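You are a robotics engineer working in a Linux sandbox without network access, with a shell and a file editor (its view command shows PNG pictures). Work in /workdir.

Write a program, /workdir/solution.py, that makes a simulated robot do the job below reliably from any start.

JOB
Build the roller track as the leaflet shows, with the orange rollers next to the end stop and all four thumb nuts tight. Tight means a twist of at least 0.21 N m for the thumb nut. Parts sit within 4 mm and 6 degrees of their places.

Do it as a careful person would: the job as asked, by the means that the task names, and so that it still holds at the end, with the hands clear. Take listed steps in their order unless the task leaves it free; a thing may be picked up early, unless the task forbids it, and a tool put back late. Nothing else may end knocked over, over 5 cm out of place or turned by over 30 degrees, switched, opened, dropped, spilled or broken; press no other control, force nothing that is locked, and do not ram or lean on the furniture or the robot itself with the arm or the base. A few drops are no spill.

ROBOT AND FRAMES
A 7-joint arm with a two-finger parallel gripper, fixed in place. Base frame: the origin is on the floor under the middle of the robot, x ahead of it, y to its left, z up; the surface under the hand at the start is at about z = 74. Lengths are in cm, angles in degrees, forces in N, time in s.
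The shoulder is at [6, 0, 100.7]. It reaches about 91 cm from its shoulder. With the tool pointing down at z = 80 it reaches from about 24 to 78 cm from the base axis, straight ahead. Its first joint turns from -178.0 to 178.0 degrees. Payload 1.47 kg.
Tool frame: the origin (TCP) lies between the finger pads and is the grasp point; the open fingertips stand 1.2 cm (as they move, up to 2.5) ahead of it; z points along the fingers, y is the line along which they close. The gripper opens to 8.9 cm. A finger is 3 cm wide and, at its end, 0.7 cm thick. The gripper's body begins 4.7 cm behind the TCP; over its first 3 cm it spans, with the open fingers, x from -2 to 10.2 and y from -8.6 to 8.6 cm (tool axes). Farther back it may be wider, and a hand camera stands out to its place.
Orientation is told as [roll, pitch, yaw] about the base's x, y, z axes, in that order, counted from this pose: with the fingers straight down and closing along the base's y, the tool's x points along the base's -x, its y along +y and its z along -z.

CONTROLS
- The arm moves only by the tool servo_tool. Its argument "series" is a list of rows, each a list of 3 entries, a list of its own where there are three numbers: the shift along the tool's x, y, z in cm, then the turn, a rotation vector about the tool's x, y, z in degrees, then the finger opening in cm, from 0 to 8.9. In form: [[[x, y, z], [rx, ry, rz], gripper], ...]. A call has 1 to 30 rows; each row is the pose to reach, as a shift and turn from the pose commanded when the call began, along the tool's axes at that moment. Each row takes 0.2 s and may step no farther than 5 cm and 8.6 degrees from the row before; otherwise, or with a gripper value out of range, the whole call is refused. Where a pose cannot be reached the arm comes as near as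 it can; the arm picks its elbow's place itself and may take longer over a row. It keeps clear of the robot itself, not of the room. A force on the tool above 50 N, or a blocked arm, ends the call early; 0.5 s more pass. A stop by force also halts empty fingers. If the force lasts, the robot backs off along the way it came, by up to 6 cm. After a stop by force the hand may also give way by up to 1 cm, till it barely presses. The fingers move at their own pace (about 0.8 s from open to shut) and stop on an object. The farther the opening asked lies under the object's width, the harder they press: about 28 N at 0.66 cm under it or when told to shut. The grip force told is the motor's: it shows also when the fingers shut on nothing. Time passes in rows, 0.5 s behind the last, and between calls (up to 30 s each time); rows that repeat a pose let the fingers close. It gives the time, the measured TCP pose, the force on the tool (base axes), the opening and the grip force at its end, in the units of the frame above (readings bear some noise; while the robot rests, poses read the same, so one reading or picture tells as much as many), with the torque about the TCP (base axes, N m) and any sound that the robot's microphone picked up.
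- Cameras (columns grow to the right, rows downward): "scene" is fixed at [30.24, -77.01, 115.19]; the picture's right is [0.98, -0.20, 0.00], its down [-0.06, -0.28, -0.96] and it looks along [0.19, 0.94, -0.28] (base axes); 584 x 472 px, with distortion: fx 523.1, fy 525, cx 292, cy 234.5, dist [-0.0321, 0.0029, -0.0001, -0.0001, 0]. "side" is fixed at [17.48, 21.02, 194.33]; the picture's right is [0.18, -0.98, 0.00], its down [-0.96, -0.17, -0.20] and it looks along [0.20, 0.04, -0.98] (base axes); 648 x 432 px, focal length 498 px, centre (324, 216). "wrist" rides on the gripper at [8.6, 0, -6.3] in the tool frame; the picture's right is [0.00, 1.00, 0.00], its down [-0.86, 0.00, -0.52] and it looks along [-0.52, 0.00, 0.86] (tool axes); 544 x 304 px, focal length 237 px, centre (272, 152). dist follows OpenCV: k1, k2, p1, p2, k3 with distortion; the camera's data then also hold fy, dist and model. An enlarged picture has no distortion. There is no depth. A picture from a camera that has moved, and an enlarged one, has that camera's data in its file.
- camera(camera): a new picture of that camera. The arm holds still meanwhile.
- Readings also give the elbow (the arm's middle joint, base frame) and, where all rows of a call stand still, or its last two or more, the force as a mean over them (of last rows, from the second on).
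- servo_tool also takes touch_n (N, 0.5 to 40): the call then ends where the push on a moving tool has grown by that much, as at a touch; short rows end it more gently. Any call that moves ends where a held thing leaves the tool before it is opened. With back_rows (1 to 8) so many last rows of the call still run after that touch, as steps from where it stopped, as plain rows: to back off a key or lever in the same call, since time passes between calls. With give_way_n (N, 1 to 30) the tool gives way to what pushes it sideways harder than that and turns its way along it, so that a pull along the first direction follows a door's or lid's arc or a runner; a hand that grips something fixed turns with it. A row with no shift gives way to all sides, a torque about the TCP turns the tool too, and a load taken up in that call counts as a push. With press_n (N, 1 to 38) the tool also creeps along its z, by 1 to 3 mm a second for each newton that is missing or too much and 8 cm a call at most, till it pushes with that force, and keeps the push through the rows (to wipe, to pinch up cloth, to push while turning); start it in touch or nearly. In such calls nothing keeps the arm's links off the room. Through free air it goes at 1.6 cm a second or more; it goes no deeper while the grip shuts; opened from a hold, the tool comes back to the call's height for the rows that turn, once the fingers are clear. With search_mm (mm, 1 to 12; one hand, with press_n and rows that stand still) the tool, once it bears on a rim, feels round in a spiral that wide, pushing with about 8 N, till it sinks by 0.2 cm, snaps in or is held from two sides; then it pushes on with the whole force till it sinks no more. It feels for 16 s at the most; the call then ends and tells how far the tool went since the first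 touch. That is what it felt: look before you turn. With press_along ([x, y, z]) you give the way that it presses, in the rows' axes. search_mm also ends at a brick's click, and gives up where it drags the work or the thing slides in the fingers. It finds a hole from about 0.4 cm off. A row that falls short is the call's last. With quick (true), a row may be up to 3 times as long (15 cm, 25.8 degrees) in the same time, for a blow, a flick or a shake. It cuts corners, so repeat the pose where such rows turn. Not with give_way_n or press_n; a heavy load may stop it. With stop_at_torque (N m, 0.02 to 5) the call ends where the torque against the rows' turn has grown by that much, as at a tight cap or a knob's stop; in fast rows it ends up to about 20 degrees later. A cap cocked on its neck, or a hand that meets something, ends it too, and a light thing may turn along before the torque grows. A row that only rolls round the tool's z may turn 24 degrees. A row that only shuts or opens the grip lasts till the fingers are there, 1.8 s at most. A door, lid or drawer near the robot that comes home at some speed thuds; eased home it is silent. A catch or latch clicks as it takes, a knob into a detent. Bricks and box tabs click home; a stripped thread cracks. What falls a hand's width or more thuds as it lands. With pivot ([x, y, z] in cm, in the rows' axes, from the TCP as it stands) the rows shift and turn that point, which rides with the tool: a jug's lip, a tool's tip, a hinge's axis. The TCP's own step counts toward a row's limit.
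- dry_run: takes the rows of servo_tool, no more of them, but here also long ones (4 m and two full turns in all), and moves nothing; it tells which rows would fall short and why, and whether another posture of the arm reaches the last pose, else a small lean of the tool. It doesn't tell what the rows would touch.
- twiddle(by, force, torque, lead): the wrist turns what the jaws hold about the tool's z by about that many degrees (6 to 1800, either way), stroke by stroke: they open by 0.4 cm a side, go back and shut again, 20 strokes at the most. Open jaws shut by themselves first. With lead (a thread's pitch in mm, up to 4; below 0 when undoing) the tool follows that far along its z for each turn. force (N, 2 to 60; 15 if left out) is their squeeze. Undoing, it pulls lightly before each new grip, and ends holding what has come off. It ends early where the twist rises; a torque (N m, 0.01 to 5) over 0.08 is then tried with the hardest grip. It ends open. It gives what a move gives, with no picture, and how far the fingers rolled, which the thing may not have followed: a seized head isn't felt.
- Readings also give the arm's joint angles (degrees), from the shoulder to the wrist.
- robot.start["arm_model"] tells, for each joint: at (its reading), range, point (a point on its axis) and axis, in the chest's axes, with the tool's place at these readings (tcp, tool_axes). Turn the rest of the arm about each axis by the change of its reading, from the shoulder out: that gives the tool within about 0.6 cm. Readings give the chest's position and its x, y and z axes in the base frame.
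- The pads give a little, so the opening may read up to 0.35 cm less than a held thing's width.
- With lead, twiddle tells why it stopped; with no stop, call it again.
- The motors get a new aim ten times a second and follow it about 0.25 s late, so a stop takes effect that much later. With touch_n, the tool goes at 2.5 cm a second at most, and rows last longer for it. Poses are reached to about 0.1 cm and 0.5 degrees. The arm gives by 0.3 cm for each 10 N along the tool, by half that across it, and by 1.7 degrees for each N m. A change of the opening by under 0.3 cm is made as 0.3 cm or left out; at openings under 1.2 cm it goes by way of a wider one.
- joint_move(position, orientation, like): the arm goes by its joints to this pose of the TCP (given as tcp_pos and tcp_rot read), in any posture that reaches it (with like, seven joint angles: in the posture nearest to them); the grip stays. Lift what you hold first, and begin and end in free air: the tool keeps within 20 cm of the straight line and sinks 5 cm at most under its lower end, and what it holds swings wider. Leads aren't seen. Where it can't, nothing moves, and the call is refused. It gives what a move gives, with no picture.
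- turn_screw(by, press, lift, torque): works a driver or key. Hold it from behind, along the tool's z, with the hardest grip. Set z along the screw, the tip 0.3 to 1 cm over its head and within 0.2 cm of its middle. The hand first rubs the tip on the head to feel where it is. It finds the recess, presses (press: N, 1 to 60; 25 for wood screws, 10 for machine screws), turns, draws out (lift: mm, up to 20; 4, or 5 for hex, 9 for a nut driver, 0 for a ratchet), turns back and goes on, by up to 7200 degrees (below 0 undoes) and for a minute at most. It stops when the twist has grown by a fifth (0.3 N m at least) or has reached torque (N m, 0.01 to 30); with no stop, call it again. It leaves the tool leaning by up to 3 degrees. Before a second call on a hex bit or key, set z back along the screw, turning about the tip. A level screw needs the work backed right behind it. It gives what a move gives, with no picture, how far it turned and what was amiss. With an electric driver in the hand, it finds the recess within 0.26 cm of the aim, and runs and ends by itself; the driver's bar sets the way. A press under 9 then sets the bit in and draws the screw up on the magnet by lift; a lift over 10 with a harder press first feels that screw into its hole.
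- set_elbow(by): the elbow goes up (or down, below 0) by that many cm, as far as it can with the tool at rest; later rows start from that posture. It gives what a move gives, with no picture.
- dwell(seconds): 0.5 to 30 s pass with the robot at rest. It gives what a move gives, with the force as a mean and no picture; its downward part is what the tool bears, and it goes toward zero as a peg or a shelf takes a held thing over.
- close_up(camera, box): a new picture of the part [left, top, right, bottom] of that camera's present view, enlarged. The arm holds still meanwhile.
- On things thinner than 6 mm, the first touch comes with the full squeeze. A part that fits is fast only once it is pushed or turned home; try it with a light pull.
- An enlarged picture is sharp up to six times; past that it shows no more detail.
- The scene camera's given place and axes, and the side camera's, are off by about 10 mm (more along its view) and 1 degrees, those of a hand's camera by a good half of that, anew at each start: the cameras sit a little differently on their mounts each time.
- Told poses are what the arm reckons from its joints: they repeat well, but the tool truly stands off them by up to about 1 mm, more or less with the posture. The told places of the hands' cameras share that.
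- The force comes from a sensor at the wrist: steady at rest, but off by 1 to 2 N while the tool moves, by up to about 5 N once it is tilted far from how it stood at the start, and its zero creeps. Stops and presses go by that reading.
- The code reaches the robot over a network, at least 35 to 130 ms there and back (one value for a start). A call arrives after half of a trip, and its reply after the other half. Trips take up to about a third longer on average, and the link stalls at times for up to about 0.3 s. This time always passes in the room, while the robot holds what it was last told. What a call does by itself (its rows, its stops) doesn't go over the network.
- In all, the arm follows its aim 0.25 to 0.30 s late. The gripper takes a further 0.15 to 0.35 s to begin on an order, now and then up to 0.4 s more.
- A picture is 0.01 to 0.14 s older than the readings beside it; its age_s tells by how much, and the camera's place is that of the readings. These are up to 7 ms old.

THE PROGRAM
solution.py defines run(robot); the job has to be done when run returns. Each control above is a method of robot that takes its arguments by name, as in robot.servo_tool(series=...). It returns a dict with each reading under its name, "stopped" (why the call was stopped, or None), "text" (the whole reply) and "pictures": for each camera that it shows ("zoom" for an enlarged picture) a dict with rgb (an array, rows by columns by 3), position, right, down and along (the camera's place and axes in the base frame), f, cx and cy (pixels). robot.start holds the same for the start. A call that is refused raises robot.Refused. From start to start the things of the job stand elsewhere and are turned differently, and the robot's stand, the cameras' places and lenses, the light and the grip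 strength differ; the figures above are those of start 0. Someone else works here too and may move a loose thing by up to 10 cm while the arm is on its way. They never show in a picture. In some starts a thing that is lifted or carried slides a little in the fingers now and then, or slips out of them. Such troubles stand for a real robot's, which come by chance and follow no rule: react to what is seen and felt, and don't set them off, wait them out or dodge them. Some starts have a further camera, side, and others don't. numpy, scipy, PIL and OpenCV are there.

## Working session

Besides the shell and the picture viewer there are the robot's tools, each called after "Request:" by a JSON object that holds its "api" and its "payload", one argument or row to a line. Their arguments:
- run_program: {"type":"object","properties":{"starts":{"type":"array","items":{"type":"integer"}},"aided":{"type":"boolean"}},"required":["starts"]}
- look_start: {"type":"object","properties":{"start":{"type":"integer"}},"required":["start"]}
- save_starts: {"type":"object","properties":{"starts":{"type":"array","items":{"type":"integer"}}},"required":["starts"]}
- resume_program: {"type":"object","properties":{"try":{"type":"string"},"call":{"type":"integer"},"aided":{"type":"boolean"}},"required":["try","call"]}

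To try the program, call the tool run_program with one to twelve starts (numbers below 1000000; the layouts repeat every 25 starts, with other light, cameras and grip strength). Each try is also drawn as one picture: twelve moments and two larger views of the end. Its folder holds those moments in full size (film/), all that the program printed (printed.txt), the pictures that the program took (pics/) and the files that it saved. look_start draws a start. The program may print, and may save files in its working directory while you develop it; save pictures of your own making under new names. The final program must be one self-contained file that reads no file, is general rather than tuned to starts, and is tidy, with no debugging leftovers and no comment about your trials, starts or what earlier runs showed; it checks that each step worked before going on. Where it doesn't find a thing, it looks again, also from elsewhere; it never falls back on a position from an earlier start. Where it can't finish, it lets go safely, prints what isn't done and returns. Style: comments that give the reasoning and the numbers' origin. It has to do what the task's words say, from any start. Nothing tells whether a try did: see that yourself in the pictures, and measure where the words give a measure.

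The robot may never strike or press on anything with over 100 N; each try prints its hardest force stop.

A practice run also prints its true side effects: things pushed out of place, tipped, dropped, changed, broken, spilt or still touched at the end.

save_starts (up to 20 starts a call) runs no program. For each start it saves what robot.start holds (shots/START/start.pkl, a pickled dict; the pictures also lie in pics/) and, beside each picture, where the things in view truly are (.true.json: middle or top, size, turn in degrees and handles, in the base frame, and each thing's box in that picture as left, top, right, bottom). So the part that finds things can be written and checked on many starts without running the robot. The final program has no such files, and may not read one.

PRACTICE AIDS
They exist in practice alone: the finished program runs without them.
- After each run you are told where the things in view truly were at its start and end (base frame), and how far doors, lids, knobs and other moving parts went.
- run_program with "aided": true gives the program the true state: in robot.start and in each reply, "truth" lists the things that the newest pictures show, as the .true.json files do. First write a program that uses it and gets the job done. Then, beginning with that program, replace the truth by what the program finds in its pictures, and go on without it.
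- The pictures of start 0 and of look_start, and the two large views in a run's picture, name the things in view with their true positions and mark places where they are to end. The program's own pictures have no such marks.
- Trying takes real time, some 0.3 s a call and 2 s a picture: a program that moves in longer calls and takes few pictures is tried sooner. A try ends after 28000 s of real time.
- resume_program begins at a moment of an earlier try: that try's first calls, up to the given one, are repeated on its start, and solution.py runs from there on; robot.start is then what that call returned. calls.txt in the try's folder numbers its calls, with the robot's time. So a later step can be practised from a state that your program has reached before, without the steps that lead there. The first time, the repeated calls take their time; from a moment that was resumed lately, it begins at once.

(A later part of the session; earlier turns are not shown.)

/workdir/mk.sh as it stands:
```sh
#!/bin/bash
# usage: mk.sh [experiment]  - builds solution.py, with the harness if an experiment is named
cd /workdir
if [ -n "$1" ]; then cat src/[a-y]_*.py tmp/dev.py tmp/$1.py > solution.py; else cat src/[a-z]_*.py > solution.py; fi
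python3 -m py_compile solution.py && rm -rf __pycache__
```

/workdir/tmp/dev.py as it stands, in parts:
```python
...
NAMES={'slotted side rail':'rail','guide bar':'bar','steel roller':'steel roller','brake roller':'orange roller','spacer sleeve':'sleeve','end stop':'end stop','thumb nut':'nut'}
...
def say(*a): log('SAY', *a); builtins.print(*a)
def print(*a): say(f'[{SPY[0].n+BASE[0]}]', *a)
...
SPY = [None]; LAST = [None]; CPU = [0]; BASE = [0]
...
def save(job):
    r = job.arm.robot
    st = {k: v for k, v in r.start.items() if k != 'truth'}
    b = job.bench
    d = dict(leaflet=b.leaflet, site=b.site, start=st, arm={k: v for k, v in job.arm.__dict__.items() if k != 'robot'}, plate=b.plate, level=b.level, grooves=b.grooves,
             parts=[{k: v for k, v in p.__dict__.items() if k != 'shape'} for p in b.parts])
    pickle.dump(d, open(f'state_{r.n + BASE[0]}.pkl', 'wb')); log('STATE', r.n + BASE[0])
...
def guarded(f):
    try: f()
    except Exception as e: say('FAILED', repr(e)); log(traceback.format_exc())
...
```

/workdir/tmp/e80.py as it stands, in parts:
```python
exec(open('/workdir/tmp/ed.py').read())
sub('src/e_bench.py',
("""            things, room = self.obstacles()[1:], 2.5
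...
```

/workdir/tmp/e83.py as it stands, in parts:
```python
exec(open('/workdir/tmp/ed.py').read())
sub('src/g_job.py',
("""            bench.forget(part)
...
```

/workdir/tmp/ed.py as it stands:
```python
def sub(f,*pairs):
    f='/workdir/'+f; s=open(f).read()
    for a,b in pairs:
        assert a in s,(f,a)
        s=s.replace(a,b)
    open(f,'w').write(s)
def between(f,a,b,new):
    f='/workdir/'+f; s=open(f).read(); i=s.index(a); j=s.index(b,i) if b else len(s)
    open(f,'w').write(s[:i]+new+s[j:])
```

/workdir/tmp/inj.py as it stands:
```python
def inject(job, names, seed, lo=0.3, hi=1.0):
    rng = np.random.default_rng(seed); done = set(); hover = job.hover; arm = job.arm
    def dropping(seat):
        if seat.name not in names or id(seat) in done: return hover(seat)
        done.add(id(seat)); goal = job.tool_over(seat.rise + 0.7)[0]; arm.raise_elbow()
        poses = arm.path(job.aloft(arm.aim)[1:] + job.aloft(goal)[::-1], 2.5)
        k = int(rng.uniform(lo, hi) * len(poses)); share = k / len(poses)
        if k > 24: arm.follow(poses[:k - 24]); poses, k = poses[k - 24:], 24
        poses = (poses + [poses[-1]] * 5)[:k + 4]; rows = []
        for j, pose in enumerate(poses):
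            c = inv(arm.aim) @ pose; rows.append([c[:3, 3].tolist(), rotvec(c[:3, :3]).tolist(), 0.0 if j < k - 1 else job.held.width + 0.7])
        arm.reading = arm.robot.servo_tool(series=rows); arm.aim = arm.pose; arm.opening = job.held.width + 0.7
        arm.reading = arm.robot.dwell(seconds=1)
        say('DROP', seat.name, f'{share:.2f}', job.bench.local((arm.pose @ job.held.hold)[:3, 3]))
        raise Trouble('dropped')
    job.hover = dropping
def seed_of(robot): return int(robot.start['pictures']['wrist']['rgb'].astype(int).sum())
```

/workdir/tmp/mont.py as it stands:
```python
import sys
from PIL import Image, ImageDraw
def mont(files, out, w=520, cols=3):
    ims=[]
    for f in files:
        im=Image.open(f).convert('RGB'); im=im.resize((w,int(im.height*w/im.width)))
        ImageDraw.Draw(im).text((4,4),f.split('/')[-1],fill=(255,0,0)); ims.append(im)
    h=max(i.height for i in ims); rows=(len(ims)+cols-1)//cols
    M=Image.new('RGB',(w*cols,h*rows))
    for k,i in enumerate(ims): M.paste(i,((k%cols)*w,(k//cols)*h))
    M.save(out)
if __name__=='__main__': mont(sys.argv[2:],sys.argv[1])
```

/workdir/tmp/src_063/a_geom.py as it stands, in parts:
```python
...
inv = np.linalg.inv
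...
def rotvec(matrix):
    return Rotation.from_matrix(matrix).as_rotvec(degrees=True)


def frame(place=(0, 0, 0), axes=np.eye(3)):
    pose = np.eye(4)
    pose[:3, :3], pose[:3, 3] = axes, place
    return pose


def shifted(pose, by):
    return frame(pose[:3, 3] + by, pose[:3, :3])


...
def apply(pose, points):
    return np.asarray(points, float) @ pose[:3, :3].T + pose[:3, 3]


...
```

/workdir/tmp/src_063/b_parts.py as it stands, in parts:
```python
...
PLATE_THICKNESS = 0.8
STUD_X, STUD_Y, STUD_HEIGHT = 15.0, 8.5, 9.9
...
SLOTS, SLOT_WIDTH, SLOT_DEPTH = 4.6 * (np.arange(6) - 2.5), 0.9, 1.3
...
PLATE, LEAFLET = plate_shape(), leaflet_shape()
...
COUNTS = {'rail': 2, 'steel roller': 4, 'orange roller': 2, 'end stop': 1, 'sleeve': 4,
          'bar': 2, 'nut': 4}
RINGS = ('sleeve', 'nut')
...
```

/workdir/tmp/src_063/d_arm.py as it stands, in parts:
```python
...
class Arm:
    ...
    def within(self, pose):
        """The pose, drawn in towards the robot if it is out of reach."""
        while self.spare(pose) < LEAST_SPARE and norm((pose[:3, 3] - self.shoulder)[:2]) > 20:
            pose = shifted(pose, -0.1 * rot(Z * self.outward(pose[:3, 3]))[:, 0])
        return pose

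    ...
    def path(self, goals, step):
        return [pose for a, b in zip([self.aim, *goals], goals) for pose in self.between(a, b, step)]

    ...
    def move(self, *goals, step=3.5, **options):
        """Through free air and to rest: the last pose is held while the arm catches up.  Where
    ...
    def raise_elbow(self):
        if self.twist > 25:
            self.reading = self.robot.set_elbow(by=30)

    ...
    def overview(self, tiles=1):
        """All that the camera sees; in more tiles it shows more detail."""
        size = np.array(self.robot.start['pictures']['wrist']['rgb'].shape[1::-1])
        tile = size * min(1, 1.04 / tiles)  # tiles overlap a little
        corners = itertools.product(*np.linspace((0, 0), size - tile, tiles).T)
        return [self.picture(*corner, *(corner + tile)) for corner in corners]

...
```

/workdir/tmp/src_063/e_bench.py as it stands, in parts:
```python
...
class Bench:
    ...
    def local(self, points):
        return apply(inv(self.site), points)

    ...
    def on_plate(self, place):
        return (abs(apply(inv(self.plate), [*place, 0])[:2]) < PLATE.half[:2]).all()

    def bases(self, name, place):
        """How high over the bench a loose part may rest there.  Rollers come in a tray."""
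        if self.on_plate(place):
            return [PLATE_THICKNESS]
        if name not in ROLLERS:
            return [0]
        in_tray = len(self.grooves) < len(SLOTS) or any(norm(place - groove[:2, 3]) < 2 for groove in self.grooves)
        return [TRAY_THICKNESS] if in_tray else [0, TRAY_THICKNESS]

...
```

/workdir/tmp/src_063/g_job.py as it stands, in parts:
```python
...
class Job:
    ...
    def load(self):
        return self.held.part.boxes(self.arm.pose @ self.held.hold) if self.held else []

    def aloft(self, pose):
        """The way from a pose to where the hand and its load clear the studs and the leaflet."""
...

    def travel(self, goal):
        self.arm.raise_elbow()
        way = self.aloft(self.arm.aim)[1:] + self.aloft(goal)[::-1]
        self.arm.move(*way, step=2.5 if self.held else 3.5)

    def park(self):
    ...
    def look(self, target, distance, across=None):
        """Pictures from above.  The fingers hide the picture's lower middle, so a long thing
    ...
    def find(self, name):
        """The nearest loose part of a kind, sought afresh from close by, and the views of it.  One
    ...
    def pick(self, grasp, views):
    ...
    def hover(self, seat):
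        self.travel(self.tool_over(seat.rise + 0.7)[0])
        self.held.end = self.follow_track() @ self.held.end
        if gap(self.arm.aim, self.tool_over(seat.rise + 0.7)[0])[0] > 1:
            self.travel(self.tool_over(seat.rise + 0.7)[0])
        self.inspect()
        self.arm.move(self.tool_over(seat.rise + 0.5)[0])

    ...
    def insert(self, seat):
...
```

```bash
cd /workdir; cat src/c_vision.py; sed -n 1,128p src/a_geom.py
```

```text
# ---------------------------------------------------------------- seeing

class View:
    """An enlarged wrist picture (these have no distortion) and where it was taken."""

    def __init__(self, picture, mount, tool_to_camera, opening):
        self.rgb = picture['rgb'].astype(np.float32)
        self.size = np.array(self.rgb.shape[1::-1])
        self.focal = picture['f']
        self.centre = np.array([picture['cx'], picture['cy']]) - 0.5  # told from the pixel's corner
        self.told = camera_pose(picture)
        self.tool = self.told @ inv(tool_to_camera)
        self.fingers = placed(self.tool, finger_boxes(opening))
        self.correct(mount)

    def correct(self, mount):
        self.pose = self.told @ mount
        self.eye = self.pose[:3, 3]

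    def project(self, points):
        local = (points - self.eye) @ self.pose[:3, :3]
        return self.centre + self.focal * local[..., :2] / np.maximum(local[..., 2:], 0.1)

    def inside(self, pixels, margin=0):
        return ((pixels > margin) & (pixels < self.size - 1 - margin)).all(-1)

    def shows(self, points, screens=()):
        return self.inside(self.project(points), 8) & ~hidden(points, self.eye, self.fingers + list(screens))

    def edges(self, shape, pose, screens):
        """The shape's edge points in this picture: in its own frame, in pixels, the
        normals in the picture and the pixels per cm there."""
        own, tangents = shape.edges(pose, self.eye, self.fingers + list(screens))
        points = apply(pose, own)
        pixels = self.project(points)
        way = unit(self.project(apply(pose, own + 0.01 * tangents)) - pixels)
        scale = self.focal / np.maximum((points - self.eye) @ self.pose[:3, 2], 0.1)
        keep = self.inside(pixels, 4)
        return own[keep], pixels[keep], way[keep, ::-1] * [1, -1], scale[keep]

    def layers(self, shape):
        """The picture in which a shape's edges are sought.  Bright steel has strong highlights
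        and a faint outline, but it stands out from the wood by having no tint."""
        if not shape.shiny:
            return self.rgb
        tint = (self.rgb[..., 0] - self.rgb[..., 2]) / (self.rgb.max(2) + 20)
        return np.dstack([0.5 * self.rgb, 300 * tint]).astype(np.float32)

    def nearest_edges(self, layers, pixels, normals, span):
        """The sharpest change of colour along each normal, nearer ones preferred, and
        whether it stands out from the grain (about 1 level a pixel)."""
        steps = np.arange(-span - 2, span + 2.1, 0.5)
        at = (pixels[:, None] + steps[:, None] * normals[:, None]).astype(np.float32)
        along = (normals[:, None, ::-1] * [1, -1]).astype(np.float32)
        profile = sum(cv2.remap(layers, at + k * along, None, cv2.INTER_LINEAR,
                                borderMode=cv2.BORDER_REPLICATE) for k in (-1.5, 0, 1.5)) / 3
        slope = 2 * norm(gaussian_filter1d(profile, 2, axis=1, order=1, mode='nearest'), axis=2)
        peak = (slope >= np.roll(slope, 1, 1)) & (slope > np.roll(slope, -1, 1)) & (abs(steps) <= span)
        merit = peak * np.sqrt(slope) * np.exp(-(steps / span) ** 2)
        best, row = np.clip(merit.argmax(1), 1, len(steps) - 2), np.arange(len(pixels))
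        a, b, c = slope[row, best - 1], slope[row, best], slope[row, best + 1]
        offset = steps[best] + 0.25 * np.clip((a - c) / np.minimum(a - 2 * b + c, -1e-6), -1, 1)
        return pixels + offset[:, None] * normals, peak[row, best] & (b > 2.5)


def camera_pose(picture):
    axes = np.array([picture['right'], picture['down'], picture['along']], float).T
    return frame(picture['position'], Rotation.from_matrix(axes).as_matrix())


class Matches:
    """Edge points of a shape paired with the edges found near them in one view."""

    def __init__(self, view, shape, pose, span, screens=()):
        own, pixels, normals, scale = view.edges(shape, pose, screens)
        self.view, self.expected, found = view, len(own), np.zeros(len(own), bool)
        if len(own):
            pixels, found = view.nearest_edges(view.layers(shape), pixels, normals, max(2.5, span * np.median(scale)))
        self.own, self.pixels, self.normals, self.scale = own[found], pixels[found], normals[found], scale[found]

    def misses(self, pose):
        """How far, in cm, the model's edges lie from those found."""
        return ((self.view.project(apply(pose, self.own)) - self.pixels) * self.normals).sum(1) / self.scale


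def varied(pose, axes, change):
    """The pose after a shift along and a turn about the given axes (six numbers)."""
    return frame(pose[:3, 3] + axes @ change[:3], rot(axes @ change[3:]) @ pose[:3, :3])


def search(shape, pose, views, spans, axes=np.eye(3), screens=(), step=0.12):
    """The pose on a grid (within +-spans) whose edges lie best on the pictures' edges."""
    lever = np.radians(max(shape.half.max() * 0.7, 2.0))
    counts = np.ceil(np.array(spans) * np.repeat([1, lever], 3) / step).astype(int)
    ranges = [np.linspace(-s, s, 2 * n + 1) for s, n in zip(spans, counts)]
    shifts, turns = (np.array(list(itertools.product(*r))) for r in (ranges[:3], ranges[3:]))
    score = np.zeros((len(turns), len(shifts)))
    for view in views:
        own, _, normals, scale = view.edges(shape, pose, screens)
        if len(own) < 5:
            continue
        shrink = min(1.0, 1.5 / (step * np.median(scale)))  # a grid step becomes 1.5 pixels
        small = cv2.resize(view.layers(shape), None, fx=shrink, fy=shrink, interpolation=cv2.INTER_AREA)
        small = cv2.GaussianBlur(small, (0, 0), 0.7)
        dx, dy = (cv2.Sobel(small, -1, *order) / 8 for order in ((1, 0), (0, 1)))
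        # Edge strength across 12 directions, levelled so that a faint edge counts too.
        strength = np.stack([norm(dx * np.cos(a) + dy * np.sin(a), axis=2) for a in np.arange(12) * np.pi / 12])
        strength = np.pad(strength / (strength + 8), ((0, 0), (1, 1), (1, 1)), constant_values=0.2)
        direction = np.round(np.arctan2(normals[:, 1], normals[:, 0]) * 12 / np.pi).astype(int) % 12
        for k, turn in enumerate(turns):
            points = apply(varied(pose, axes, np.r_[0, 0, 0, turn]), own) + (shifts @ axes.T)[:, None]
            at = np.clip((view.project(points) + 0.5) * shrink + 1, 0, np.array(strength.shape[:0:-1]) - 1).astype(int)
            score[k] += strength[direction, at[..., 1], at[..., 0]].sum(1)
    # Where the pictures cannot tell, the pose stays as it was.
    score *= 1 - 0.01 * norm(shifts, axis=1) - 0.01 * lever * norm(turns, axis=1)[:, None]
    if not score.any():
        return pose
    k, j = np.unravel_index(score.argmax(), score.shape)
    return varied(pose, axes, np.r_[shifts[j], turns[k]])


def refine(shape, pose, views, leeway, axes=np.eye(3), screens=()):
    """Fits the edges to a fraction of a pixel.  `leeway` tells how far each of the six
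    freedoms may plausibly be off (0: not at all).  Gives the pose and the share of its
    edge points that were found where it puts them."""
    leeway, first = np.array(leeway, float), pose
    free = np.eye(6)[leeway > 0] * leeway
    change, blur = np.zeros(len(free)), 0.09 if shape.shiny else 0.04
    for span in np.array([0.16, 0.08, 0.03]) + blur:
        matches = [Matches(view, shape, pose, span, screens) for view in views]

        def misses(values):
            trial = varied(first, axes, values @ free)
            return np.concatenate([m.misses(trial) for m in matches] + [0.03 * values])

        change = least_squares(misses, change, loss='cauchy', f_scale=span / 3, max_nfev=15).x
        pose = varied(first, axes, change @ free)
    good = sum((abs(m.misses(pose)) < np.maximum(blur, 0.9 / m.scale)).sum() for m in matches)
    return pose, good / max(sum(m.expected for m in matches), 25)


def reconcile(sightings, plate):
    """A first guess at the plate and the mount, from where each view saw the plate."""
    marks = skin([box(-15, 15, -8, 8, 0, 1)], 15)

    def unpack(values):
        return varied(plate, np.eye(3), np.r_[values[6:9], 0, 0, values[9]]), frame(values[:3], rot(values[3:6]))

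    def misses(values):
        trial, mount = unpack(values)
        return np.concatenate([apply(told @ mount @ seen - trial, marks).ravel() for told, seen in sightings]
                              + [0.03 * values[:6]])

    return unpack(least_squares(misses, np.zeros(10), loss='soft_l1', f_scale=0.05).x)


def calibrate(views, plate, mount):
    """Solves for the camera's true mount and the level plate's pose together."""
    def unpack(values):
        new_mount = mount @ frame(values[:3], rot(values[3:6]))
        for view in views:
            view.correct(new_mount)
        return varied(plate, np.eye(3), np.r_[values[6:9], 0, 0, values[9]]), new_mount

    def misses(values):
        trial = unpack(values)[0]
        return np.concatenate([m.misses(trial) for m in matches] + [0.03 * values[:6]])

    unpack(np.zeros(10))
    for span in (0.3, 0.15, 0.08):
        matches = [Matches(view, PLATE, plate, span) for view in views]
        solution = least_squares(misses, np.zeros(10), loss='cauchy', f_scale=span / 3, max_nfev=20)
        plate, mount = unpack(solution.x)
    return plate, mount, np.median(abs(solution.fun))


def to_hsv(rgb):
    return cv2.split(cv2.cvtColor(rgb.astype(np.float32), cv2.COLOR_RGB2HSV))


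def colour_mask(view, name):
    """Where the picture has a part's colour.  The bench's wood serves as a grey card: in a
    light that makes the plate's arrow white, its red, green and blue are 0.5, 0.39 and 0.3."""
    rgb = cv2.GaussianBlur(view.rgb, (0, 0), 0.8) / 255
    hue, saturation, _ = to_hsv(rgb)
    wood = (abs(hue - 30) < 13) & (abs(saturation - 0.42) < 0.2)
    if wood.mean() > 0.03:
        rgb = rgb * [0.5, 0.39, 0.3] / np.median(rgb[wood], axis=0)
    hue, saturation, value = to_hsv(rgb)
    masks = {'rail': (abs(hue - 220) < 20) & (saturation > 0.3),
             'bar': (abs(hue - 44) < 8) & (saturation > 0.55),
             'orange roller': (abs(hue - 16) < 6) & (saturation > 0.6),
             'end stop': (abs(wrap(hue)) < 9) & (saturation > 0.45),
             'steel roller': (saturation < 0.22) & (value > 0.3),
             'sleeve': (saturation < 0.22) & (value > 0.58),
             'nut': (saturation < 0.22) & (value < 0.4)}
    return masks[name].astype(np.float32)


CELL = 0.2  # of the maps seen from above


class Map:
    """The views' colour masks laid onto a level plane, as if seen from straight above."""

    def __init__(self, views, low, high):
        self.views, self.low = views, np.array(low[:2], float)
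        self.grid = np.stack(np.meshgrid(*[np.arange(a, b, CELL) for a, b in zip(low[:2], high[:2])]), -1)

    def of(self, name, height):
        points = np.dstack([self.grid, np.full(self.grid.shape[:2], height)])
        total, weights = np.zeros((2, *self.grid.shape[:2]), np.float32)
        for view in self.views:
            pixels = view.project(points)
            weight = view.inside(pixels) * (unit(view.eye - points)[..., 2] ** 6)  # steep views count most
            free = np.ones(view.rgb.shape[:2], np.float32)
            for finger in view.fingers:
                cv2.fillConvexPoly(free, cv2.convexHull(view.project(skin([finger], 9)).astype(np.int32)), 0)
            pixels = pixels.astype(np.float32)
            weight *= cv2.remap(free, pixels, None, cv2.INTER_NEAREST)
            total += weight * cv2.remap(colour_mask(view, name), pixels, None, cv2.INTER_LINEAR)
            weights += weight
        return total / np.maximum(weights, 1e-6)

    def peaks(self, image, length, width, bore, count):
        """Places and headings at which a patch of this size (a ring, given a bore) is
        filled and its surroundings are not."""
        reach = int(np.hypot(length, width) / 2 / CELL) + 6
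        u, v = np.meshgrid(*[np.arange(-reach, reach + 1) * CELL] * 2)
        best, heading = np.full(image.shape, -1.0), np.zeros(image.shape)
        for angle in [0] if bore else np.arange(0, 180, max(2.5, 40 / max(length, width))):
            c, s = np.cos(np.radians(angle)), np.sin(np.radians(angle))
            if bore:
                out = np.maximum(np.hypot(u, v) - width / 2, bore - np.hypot(u, v))
            else:
                out = np.maximum(abs(c * u + s * v) - length / 2, abs(c * v - s * u) - width / 2)
            inner, outer = out < -0.1, (out > 0.2) & (out < 0.9)
            score = cv2.filter2D(image, -1, (inner / inner.sum() - outer / outer.sum()).astype(np.float32),
                                 borderType=cv2.BORDER_REPLICATE)
            heading[score > best] = angle
            best = np.maximum(best, score)
        found = []
        while len(found) < count and best.max() > 0.4:
            at = np.unravel_index(best.argmax(), best.shape)
            found.append((self.grid[at], heading[at], best[at]))
            local = (self.grid - self.grid[at]) @ rot(Z * heading[at])[:2, :2]
            best[(abs(local) < [0.9 * length, 0.9 * width]).all(-1)] = -1
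        return found


def find_plate(views, bench):
    """The plate's pose by its white arrow, or None."""
    for view in views:
        plan = Map([view], view.eye - 70, view.eye + 70)
        white = plan.of('sleeve', bench + PLATE_THICKNESS) > 0.5
        labels = cv2.connectedComponents(white.astype(np.uint8))[1]
        for label in np.flatnonzero(abs(np.bincount(labels.ravel()) * CELL ** 2 - 42) < 16):  # the arrow's area
            points = plan.grid[labels == label]
            middle = points.mean(0)
            way = np.linalg.svd(points - middle, full_matrices=False)[2][0]
            along, across = (points - middle) @ way, (points - middle) @ [-way[1], way[0]]
            if abs(np.ptp(along) - 19.5) > 3 or abs(np.ptp(across) - 5.2) > 1.5:
                continue
            way *= np.sign(along[abs(across) > 1.5].mean())  # the barbs lie towards the head
            # The arrow's centre of area lies 1.5 behind the plate's middle.
            pose = frame([*(middle + 1.5 * way), bench + PLATE_THICKNESS], rot(Z * bearing(way)))
            pose, quality = match_plate([view], pose)
            if quality > 0.45:
                return pose
    return None


def match_plate(views, pose):
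    """The plate as these views alone show it, whatever the mount's error."""
    pose = search(PLATE, pose, views, (2.1, 2.1, 1.5, 0, 0, 2), step=0.3)
    pose = search(PLATE, pose, views, (0.3, 0.3, 0.45, 0, 0, 0.6), step=0.15)
    return refine(PLATE, pose, views, (1, 1, 1, 1, 1, 1))


class Part:
    def __init__(self, name, pose, askew=False):
        self.name, self.pose = name, pose
        self.fitted = False  # whether it is in its place on the track
        self.askew = askew  # whether it has come down on other things, so at any height and slope

    @property
    def shape(self):
        if self.name in ROLLERS and not self.fitted:
            return ON_WOOD[self.name]
        return (SHAPES if self.upright else TOPPLED_SHAPES)[self.name]

    @property
    def upright(self):
        return self.pose[2, 2] > 0.7

    @property
    def inverted(self):
        return self.pose[2, 2] < -0.7

    @property
    def on_end(self):
        return abs(self.pose[2, 0]) > 0.7

    @property
    def round(self):
        """Whether it looks the same from all sides."""
        return self.name in RINGS and abs(self.pose[2, 2]) > 0.5

    @property
    def heading(self):
        """Told by the axis that stays level as it topples: y for a ring or a part on end, else x."""
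        return bearing(self.pose[:3, 1]) - 90 if self.name in RINGS or self.on_end else bearing(self.pose[:3, 0])

    @property
    def posture(self):
        """Its axes with heading and slope taken out, and the height of its middle as it rests so."""
        axes = max(SQUARE_TURNS, key=lambda turn: (rot(Z * self.heading) @ turn * self.pose[:3, :3]).sum())
        return frame(Z * (abs(axes[2]) @ self.shape.half), axes)

    @property
    def place(self):
        return self.pose[:3, 3]

    def boxes(self, pose=None):
        if self.name in ROLLERS:  # four slats make an octagon
            own = [(frame(axes=rot(X * 45 * k)), np.array([7.35, 1.3, 0.5])) for k in range(4)]
            own.append(box(-9.3, 9.3, -0.25, 0.25, -0.25, 0.25))
        else:
            own = [(frame(), self.shape.half)]
        return placed(self.pose if pose is None else pose, own)
"""Builds the roller track in the leaflet's order: rails, steel rollers, orange rollers,
end stop, sleeves, guide bars, thumb nuts.

Everything is measured with the wrist camera.  Its mount is first calibrated on the base
plate; then each part is found by colour, located by fitting its edges, measured again in
the fingers just before it goes in, and checked by touch and by sight once it is in.
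Lengths are in cm, angles in degrees, forces in N, torques in N m.
"""
import itertools
from contextlib import suppress

import cv2
import numpy as np
from scipy.ndimage import gaussian_filter1d
from scipy.optimize import least_squares
from scipy.spatial.transform import Rotation

X, Y, Z = np.eye(3)
SQUARE_TURNS = np.round(Rotation.create_group('O').as_matrix())  # the 24 ways to lay a box square
inv = np.linalg.inv
norm = np.linalg.norm


class Trouble(Exception):
    """A step went wrong in a way that a fresh look and another go may mend."""


# ---------------------------------------------------------------- poses (4 x 4 matrices)

def rot(vector):
    return Rotation.from_rotvec(np.array(vector, float), degrees=True).as_matrix()


def rotvec(matrix):
    return Rotation.from_matrix(matrix).as_rotvec(degrees=True)


def frame(place=(0, 0, 0), axes=np.eye(3)):
    pose = np.eye(4)
    pose[:3, :3], pose[:3, 3] = axes, place
    return pose


def shifted(pose, by):
    return frame(pose[:3, 3] + by, pose[:3, :3])


def turned(pose, vector, pivot):
    turn = rot(vector)
    return frame(pivot - turn @ pivot, turn) @ pose


def apply(pose, points):
    return np.asarray(points, float) @ pose[:3, :3].T + pose[:3, 3]


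def unit(vectors):
    return vectors / np.maximum(norm(vectors, axis=-1, keepdims=True), 1e-9)


def wrap(angle):
    return (angle + 180) % 360 - 180


def bearing(vector):
    return np.degrees(np.arctan2(vector[1], vector[0]))


def angle_between(a, b):
    return np.degrees(np.arccos(np.clip(unit(a) @ unit(b), -1, 1)))


def gap(a, b):
    """Distance and angle between two poses."""
    return norm(a[:3, 3] - b[:3, 3]), norm(rotvec(a[:3, :3].T @ b[:3, :3]))


def tool_axes(heading, pitch=0.0, roll=0.0):
    """Fingers down and the camera's side towards `heading`; pitch swings the fingers
    towards that side, roll swings them to its left."""
    return rot(Z * heading) @ rot(X * roll) @ rot(-Y * pitch) @ np.diag([1.0, -1, -1])


# ---------------------------------------------------------------- boxes: (pose, half sizes)

def box(x0, x1, y0, y1, z0, z1):
    low, high = np.array([x0, y0, z0], float), np.array([x1, y1, z1], float)
    return frame((low + high) / 2), abs(high - low) / 2


def placed(pose, boxes):
    return [(pose @ own, half) for own, half in boxes]


def skin(boxes, step=0.7):
    """Points all over the faces of the boxes."""
    points = []
    for pose, half in boxes:
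        grid = np.meshgrid(*[np.linspace(-h, h, int(np.ceil(2 * h / step)) + 1) for h in half])
        grid = np.stack(grid, -1).reshape(-1, 3)
        points.append(apply(pose, grid[(abs(grid) > half - 1e-6).any(1)]))
    return np.vstack(points)


def clearances(points, boxes, enough=1.0):
    """The least distance from the points to each box (below 0 inside), up to `enough`."""
    result = np.full(len(boxes), enough)
    low, high = points.min(0) - enough, points.max(0) + enough
    for k, (pose, half) in enumerate(boxes):
        extent = abs(pose[:3, :3]) @ half
        if (pose[:3, 3] + extent > low).all() and (pose[:3, 3] - extent < high).all():
            near = points[points[:, 2] < pose[2, 3] + extent[2] + enough]
            out = abs((near - pose[:3, 3]) @ pose[:3, :3]) - half
            result[k] = (norm(np.maximum(out, 0), axis=1) + np.minimum(out.max(1), 0)).min(initial=enough)
    return result


def hidden(points, eye, boxes):
    """Which of the points have one of the boxes between them and the eye."""
    result = np.zeros(len(points), bool)
    for pose, half in boxes:
        start = (eye - pose[:3, 3]) @ pose[:3, :3]
        way = (points - eye) @ pose[:3, :3] + 1e-12
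        a, b = (-half - start) / way, (half - start) / way
        enter, leave = np.minimum(a, b).max(1), np.maximum(a, b).min(1)
        result |= (enter < leave) & (enter < 0.995) & (leave > 0)
    return result
```

```bash
cd /workdir; cat > tmp/x3.py <<'EOF'
exec(open('/workdir/tmp/inj.py').read())
def run(robot):
    cfg = open('/workdir/tmp/x3.cfg').read().split()
    job = load(robot, cfg[0]); name = cfg[1]
    inject(job, [name], int(cfg[2]), 0.3, 0.9)
    def go():
        seats = [s for s in job.bench.seats if s.name == name]
        for seat in seats:
            part, views = job.find(name)
            grasp = job.planner.grasp(part, seat)
            job.pick(grasp, views)
            try: job.hover(seat)
            except Trouble: pass
            job.held = None; job.bench.parts.remove(part); COUNTS[name] -= 1
        job.arm.opening = 0.8
        v = job.look(job.bench.site[:3, 3] - 6 * job.bench.site[:3, 1], 45, job.bench.site[:3, 0])
        cv2.imwrite('top.jpg', job.arm.overview()[0].rgb[..., ::-1])
        for t in SPY[0].truth:
            if NAMES.get(t['name']) == name: say(job.bench.local(t['centre']), t['yaw'], t['tilt'])
    guarded(go)
EOF
echo "/workdir/runs/061_start225/state_280.pkl sleeve 1" > tmp/x3.cfg; ./mk.sh x3
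```

```text
(no output)
```

Request:
{"api": "resume_program", "payload": {
  "try": "061_start225",
  "call": 280,
  "aided": true
}}

```text
start 225: the program ran to its end; ended at 635 s after 59 calls; force stops 0; side effects: none; picture: runs/064_start225/film.png
truly, at the start (base frame, cm): slotted side rail middle [22.8, 70.9, 75.8], turned 40.0 degrees; guide bar middle [25.1, 54.0, 74.8], turned 46.0 degrees; slotted side rail middle [26.9, 48.7, 75.8], turned 47.0 degrees; guide bar middle [22.5, 60.8, 74.8], turned 44.0 degrees; steel roller middle [69.9, -10.3, 76.2], turned 0.0 degrees; steel roller middle [74.0, -0.3, 76.2], turned 0.0 degrees; steel roller middle [76.1, 4.6, 76.2], turned 0.0 degrees; steel roller middle [80.2, 14.6, 76.2], turned 0.0 degrees; brake roller middle [71.9, -5.3, 76.2], turned 0.0 degrees; brake roller middle [78.1, 9.6, 76.2], turned 0.0 degrees; spacer sleeve middle [20.8, 28.8, 75.5], turned -58.0 degrees; spacer sleeve middle [37.2, 15.3, 75.5], turned -129.0 degrees; spacer sleeve middle [34.8, 25.6, 75.5], turned 39.0 degrees; spacer sleeve middle [54.3, 6.1, 75.5], turned -62.0 degrees; end stop middle [47.7, 7.7, 77.1], turned -44.0 degrees; thumb nut middle [20.0, 34.0, 74.8], turned 136.0 degrees
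truly, at the end (base frame, cm): slotted side rail middle [45.2, 25.5, 76.6], turned -45.0 degrees; guide bar middle [25.1, 54.0, 74.8], turned 46.0 degrees; slotted side rail middle [57.3, 37.6, 76.6], turned -45.0 degrees; guide bar middle [22.5, 60.8, 74.8], turned 44.0 degrees; steel roller middle [43.2, 39.8, 77.5], turned -45.0 degrees; steel roller middle [46.4, 36.5, 77.5], turned -45.0 degrees; steel roller middle [49.7, 33.3, 77.5], turned -45.0 degrees; steel roller middle [53.0, 30.1, 77.5], turned -45.0 degrees; brake roller middle [56.1, 26.8, 77.5], turned -45.0 degrees; brake roller middle [59.4, 23.4, 77.5], turned -45.0 degrees; spacer sleeve middle [33.1, 46.3, 74.9], turned -76.0 degrees; spacer sleeve middle [75.0, 28.5, 74.9], turned 103.0 degrees; spacer sleeve middle [34.6, 25.6, 75.5], turned 29.0 degrees; spacer sleeve middle [55.9, 14.8, 79.9], turned -37.0 degrees; end stop middle [61.9, 20.9, 77.9], turned -45.0 degrees; thumb nut middle [20.0, 34.0, 74.8], turned 136.0 degrees
DROP sleeve 0.59 [-14.97   1.96  12.13]
DROP sleeve 0.86 [15.06  8.43 12.07]
[319] ['heard: thud']
DROP sleeve 0.36 [-12.02 -11.43  12.1 ]
DROP sleeve 0.87 [15.02 -8.5  12.12]
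[ WARN:0@271.956] global loadsave.cpp:1063 imwrite_ Unsupported depth image for selected encoder is fallbacked to CV_8U.
[-23.37  -2.46   0.24] -76.0 90
[18.82 14.65  0.24] 103.0 90
[ -7.65 -16.01   0.84] 29.0 0
[15.04 -8.54  5.24] -37.0 0
```

```bash
cd /workdir; cat > tmp/x3.py <<'EOF'
def drop_at(job, goal_local):
    arm = job.arm
    goal = job.aloft(shifted(arm.aim, (apply(job.bench.plate, [*goal_local, 0]) - (arm.aim @ job.held.hold)[:3, 3]) * [1, 1, 0]))[2]
    arm.move(*job.aloft(arm.aim)[1:3], step=2.5)
    poses = arm.path([goal], 2.5); k = len(poses)
    poses = poses + [shifted(goal, (goal - poses[-2])[:3, 3])] * 4; rows = []
    for j, pose in enumerate(poses):
        c = inv(arm.aim) @ pose; rows.append([c[:3, 3].tolist(), rotvec(c[:3, :3]).tolist(), 0.0 if j < k - 2 else job.held.width + 0.7])
    arm.reading = arm.robot.servo_tool(series=rows); arm.aim = arm.pose; arm.opening = job.held.width + 0.7
    arm.reading = arm.robot.dwell(seconds=1)
    say('DROP', job.bench.local((arm.pose @ job.held.hold)[:3, 3]))
def run(robot):
    cfg = open('/workdir/tmp/x3.cfg').read().split()
    job = load(robot, cfg[0]); name = cfg[1]; rng = np.random.default_rng(int(cfg[2]))
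    def go():
        seats = [s for s in job.bench.seats if s.name == name]
        for seat, x in zip(seats, (-9, -3, 3, 9)):
            part, views = job.find(name)
            grasp = job.planner.grasp(part, seats[2])
            job.pick(grasp, views)
            drop_at(job, (x + rng.uniform(-2, 2), rng.uniform(-6, 2)))
            job.held = None; job.bench.parts.remove(part); COUNTS[name] -= 1
        job.arm.opening = 0.8
        v = job.look(job.bench.site[:3, 3] - 6 * job.bench.site[:3, 1], 38, job.bench.site[:3, 0])
        cv2.imwrite('top.jpg', job.arm.overview()[0].rgb[..., ::-1].astype(np.uint8))
        for t in SPY[0].truth:
            if NAMES.get(t['name']) == name: say(job.bench.local(t['centre']), t['yaw'], t['tilt'])
    guarded(go)
EOF
echo "/workdir/runs/061_start225/state_280.pkl sleeve 1" > tmp/x3.cfg; ./mk.sh x3
```

```text
(no output)
```

Request:
{"api": "resume_program", "payload": {
  "try": "061_start225",
  "call": 280,
  "aided": true
}}

```text
start 225: the program ran to its end; ended at 640 s after 63 calls; force stops 0; side effects: none; picture: runs/065_start225/film.png
truly, at the start (base frame, cm): slotted side rail middle [22.8, 70.9, 75.8], turned 40.0 degrees; guide bar middle [25.1, 54.0, 74.8], turned 46.0 degrees; slotted side rail middle [26.9, 48.7, 75.8], turned 47.0 degrees; guide bar middle [22.5, 60.8, 74.8], turned 44.0 degrees; steel roller middle [69.9, -10.3, 76.2], turned 0.0 degrees; steel roller middle [74.0, -0.3, 76.2], turned 0.0 degrees; steel roller middle [76.1, 4.6, 76.2], turned 0.0 degrees; steel roller middle [80.2, 14.6, 76.2], turned 0.0 degrees; brake roller middle [71.9, -5.3, 76.2], turned 0.0 degrees; brake roller middle [78.1, 9.6, 76.2], turned 0.0 degrees; spacer sleeve middle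 [20.8, 28.8, 75.5], turned -58.0 degrees; spacer sleeve middle [37.2, 15.3, 75.5], turned -129.0 degrees; spacer sleeve middle [34.8, 25.6, 75.5], turned 39.0 degrees; spacer sleeve middle [54.3, 6.1, 75.5], turned -62.0 degrees; end stop middle [47.7, 7.7, 77.1], turned -44.0 degrees; thumb nut middle [20.0, 34.0, 74.8], turned 136.0 degrees
truly, at the end (base frame, cm): slotted side rail middle [45.2, 25.5, 76.6], turned -45.0 degrees; guide bar middle [25.1, 54.0, 74.8], turned 46.0 degrees; slotted side rail middle [57.3, 37.6, 76.6], turned -45.0 degrees; guide bar middle [22.5, 60.8, 74.8], turned 44.0 degrees; steel roller middle [43.2, 39.8, 77.5], turned -45.0 degrees; steel roller middle [46.4, 36.5, 77.5], turned -45.0 degrees; steel roller middle [49.7, 33.3, 77.5], turned -45.0 degrees; steel roller middle [53.0, 30.1, 77.5], turned -45.0 degrees; brake roller middle [56.1, 26.8, 77.5], turned -45.0 degrees; brake roller middle [59.4, 23.4, 77.5], turned -45.0 degrees; spacer sleeve middle [45.6, 38.3, 79.0], turned -58.0 degrees; spacer sleeve middle [49.4, 36.3, 78.0], turned 105.0 degrees; spacer sleeve middle [47.5, 28.4, 78.8], turned -11.0 degrees; spacer sleeve middle [55.2, 23.1, 75.7], turned -40.0 degrees; end stop middle [61.9, 20.9, 77.9], turned -45.0 degrees; thumb nut middle [20.0, 34.0, 74.8], turned 136.0 degrees
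DROP [-7.92  3.89 11.98]
DROP [-4.96  3.9  12.06]
DROP [ 3.66 -0.76 12.06]
DROP [ 8.96 -0.88 12.11]
[-8.87  0.75  4.34] -58.0 51
[-4.78  2.03  3.34] 105.0 90
[-0.52 -4.89  4.14] -11.0 48
[ 8.67 -3.18  1.04] -40.0 90
```

```bash
cd /workdir; echo "/workdir/runs/061_start225/state_427.pkl nut 2" > tmp/x3.cfg
```

```text
(no output)
```

Request:
{"api": "resume_program", "payload": {
  "try": "061_start225",
  "call": 427,
  "aided": true
}}

```text
start 225: the program ran to its end; ended at 942 s after 65 calls; force stops 0; side effects: none; picture: runs/066_start225/film.png
truly, at the start (base frame, cm): slotted side rail middle [22.8, 70.9, 75.8], turned 40.0 degrees; guide bar middle [25.1, 54.0, 74.8], turned 46.0 degrees; slotted side rail middle [26.9, 48.7, 75.8], turned 47.0 degrees; guide bar middle [22.5, 60.8, 74.8], turned 44.0 degrees; steel roller middle [69.9, -10.3, 76.2], turned 0.0 degrees; steel roller middle [74.0, -0.3, 76.2], turned 0.0 degrees; steel roller middle [76.1, 4.6, 76.2], turned 0.0 degrees; steel roller middle [80.2, 14.6, 76.2], turned 0.0 degrees; brake roller middle [71.9, -5.3, 76.2], turned 0.0 degrees; brake roller middle [78.1, 9.6, 76.2], turned 0.0 degrees; spacer sleeve middle [20.8, 28.8, 75.5], turned -58.0 degrees; spacer sleeve middle [37.2, 15.3, 75.5], turned -129.0 degrees; spacer sleeve middle [34.8, 25.6, 75.5], turned 39.0 degrees; spacer sleeve middle [54.3, 6.1, 75.5], turned -62.0 degrees; end stop middle [47.7, 7.7, 77.1], turned -44.0 degrees; thumb nut middle [20.0, 34.0, 74.8], turned 136.0 degrees
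truly, at the end (base frame, cm): slotted side rail middle [45.3, 25.6, 76.6], turned -45.0 degrees; guide bar middle [57.3, 37.5, 82.2], turned -45.0 degrees; slotted side rail middle [57.3, 37.6, 76.6], turned -45.0 degrees; guide bar middle [22.0, 61.3, 74.8], turned 44.0 degrees; steel roller middle [43.2, 39.8, 77.5], turned -45.0 degrees; steel roller middle [46.4, 36.5, 77.5], turned -45.0 degrees; steel roller middle [49.7, 33.3, 77.5], turned -45.0 degrees; steel roller middle [53.0, 30.0, 77.5], turned -45.0 degrees; brake roller middle [56.1, 26.7, 77.5], turned 135.0 degrees; brake roller middle [59.4, 23.4, 77.5], turned -45.0 degrees; spacer sleeve middle [46.6, 48.1, 79.9], turned -69.0 degrees; spacer sleeve middle [67.9, 26.9, 79.9], turned -97.0 degrees; spacer sleeve middle [34.7, 36.1, 79.9], turned 37.0 degrees; spacer sleeve middle [55.9, 14.9, 79.9], turned -38.0 degrees; end stop middle [61.9, 20.9, 77.9], turned -45.0 degrees; thumb nut middle [48.7, 28.7, 78.7], turned 161.0 degrees
DROP [-10.56  -1.47  11.37]
DROP [ 0.27 -3.79 11.44]
DROP [ 3.15  2.08 11.38]
DROP [ 9.87 -4.74 11.36]
[ 0.11 -3.83  4.04] 161.0 33
```

```bash
cd /workdir; python3 tmp/mont.py tmp/m.png runs/065_start225/top.jpg runs/066_start225/top.jpg; python3 -c "
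from PIL import Image
a=Image.open('runs/065_start225/top.jpg');b=Image.open('runs/066_start225/top.jpg');print(a.size)
M=Image.new('RGB',(a.width*2,a.height*4));M.paste(a.resize((a.width*2,a.height*2)),(0,0));M.paste(b.resize((a.width*2,a.height*2)),(0,a.height*2));M.save('tmp/m.png')"
```

```text
(544, 304)
```

View /workdir/tmp/m.png

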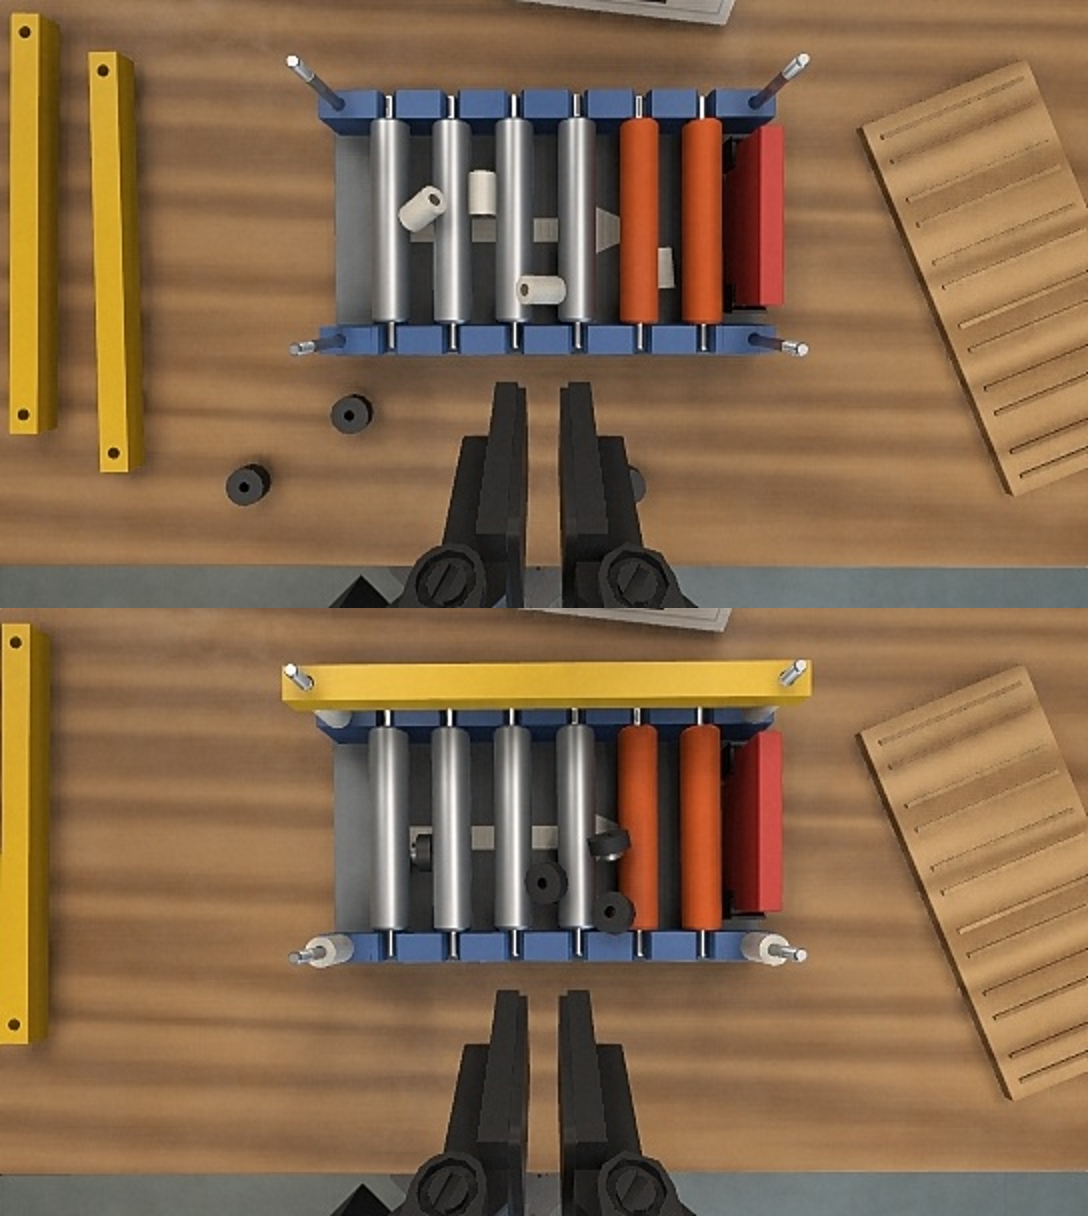

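```bash
cd /workdir; cat tmp/ed.py; python3 - <<'EOF'
import sys; sys.path.insert(0,'tmp')
from ed import sub
sub('src/g_job.py', ('''    def travel(self, goal):
        self.arm.raise_elbow()
        way = self.aloft(self.arm.aim)[1:] + self.aloft(goal)[::-1]
        self.arm.move(*way, step=2.5 if self.held else 3.5)
''','''    def skirt(self, pose):
        """The pose, pushed out from the far rail's middle until the load is 4 beside the plate."""
        centre = self.bench.plate @ frame(STUD_Y * Y)
        x, y, _ = (inv(centre) @ pose @ self.held.hold)[:3, 3]
        share = max(abs(x) / (PLATE.half[0] + 4), -y / (PLATE.half[1] + STUD_Y + 4))
        return self.arm.within(shifted(pose, centre[:3, :3] @ [x, y, 0] * max(0, 1 / share - 1)))

    def travel(self, goal):
        self.arm.raise_elbow()
        up, down = self.aloft(self.arm.aim)[1:], self.aloft(goal)[::-1]
        if self.held and self.held.part.name in RINGS:  # small enough to be lost between the rollers
            down[:1] = map(self.skirt, self.arm.between(up[-1], down[0], 2.5))
        self.arm.move(*up, *down, step=2.5 if self.held else 3.5)
'''))
sub('src/e_bench.py', ('''        if self.on_plate(place):
            return [PLATE_THICKNESS]
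''','''        if self.on_plate(place):  # under the rollers no ring could be taken, and their gaps look like nuts
            covered = name in RINGS and abs(apply(inv(self.plate), [*place, 0])[0]) < SLOTS[-1]
            return [] if covered else [PLATE_THICKNESS]
'''))
EOF
./mk.sh x9; grep -n "def skirt" -A16 src/g_job.py
```

```text
def sub(f,*pairs):
    f='/workdir/'+f; s=open(f).read()
    for a,b in pairs:
        assert a in s,(f,a)
        s=s.replace(a,b)
    open(f,'w').write(s)
def between(f,a,b,new):
    f='/workdir/'+f; s=open(f).read(); i=s.index(a); j=s.index(b,i) if b else len(s)
    open(f,'w').write(s[:i]+new+s[j:])
35:    def skirt(self, pose):
36-        """The pose, pushed out from the far rail's middle until the load is 4 beside the plate."""
37-        centre = self.bench.plate @ frame(STUD_Y * Y)
38-        x, y, _ = (inv(centre) @ pose @ self.held.hold)[:3, 3]
39-        share = max(abs(x) / (PLATE.half[0] + 4), -y / (PLATE.half[1] + STUD_Y + 4))
40-        return self.arm.within(shifted(pose, centre[:3, :3] @ [x, y, 0] * max(0, 1 / share - 1)))
41-
42-    def travel(self, goal):
43-        self.arm.raise_elbow()
44-        up, down = self.aloft(self.arm.aim)[1:], self.aloft(goal)[::-1]
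45-        if self.held and self.held.part.name in RINGS:  # small enough to be lost between the rollers
46-            down[:1] = map(self.skirt, self.arm.between(up[-1], down[0], 2.5))
47-        self.arm.move(*up, *down, step=2.5 if self.held else 3.5)
48-
49-    def park(self):
50-        self.travel(self.arm.facing(self.bench.site[:3, 3], 50))
51-
```

```bash
cd /workdir; python3 - <<'EOF'
import sys; sys.path.insert(0,'tmp')
from ed import sub
sub('src/g_job.py', ('''        """The pose, pushed out from the far rail's middle until the load is 4 beside the plate."""
        centre = self.bench.plate @ frame(STUD_Y * Y)
        x, y, _ = (inv(centre) @ pose @ self.held.hold)[:3, 3]
        share = max(abs(x) / (PLATE.half[0] + 4), -y / (PLATE.half[1] + STUD_Y + 4))
        return self.arm.within(shifted(pose, centre[:3, :3] @ [x, y, 0] * max(0, 1 / share - 1)))
''','''        """The pose, pushed away from the far rail's middle until the load is 4 beside the plate."""
        plate = self.bench.plate
        x, y, _ = (inv(plate) @ pose @ self.held.hold)[:3, 3]
        out = np.array([x, min(y - STUD_Y, -4), 0])  # always to the front: behind is the leaflet
        share = max(abs(out[:2]) / (PLATE.half[:2] + [4, STUD_Y + 4]))
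        return self.arm.within(shifted(pose, plate[:3, :3] @ out * max(0, 1 / share - 1)))
'''))
EOF
./mk.sh x9
```

```text
(no output)
```

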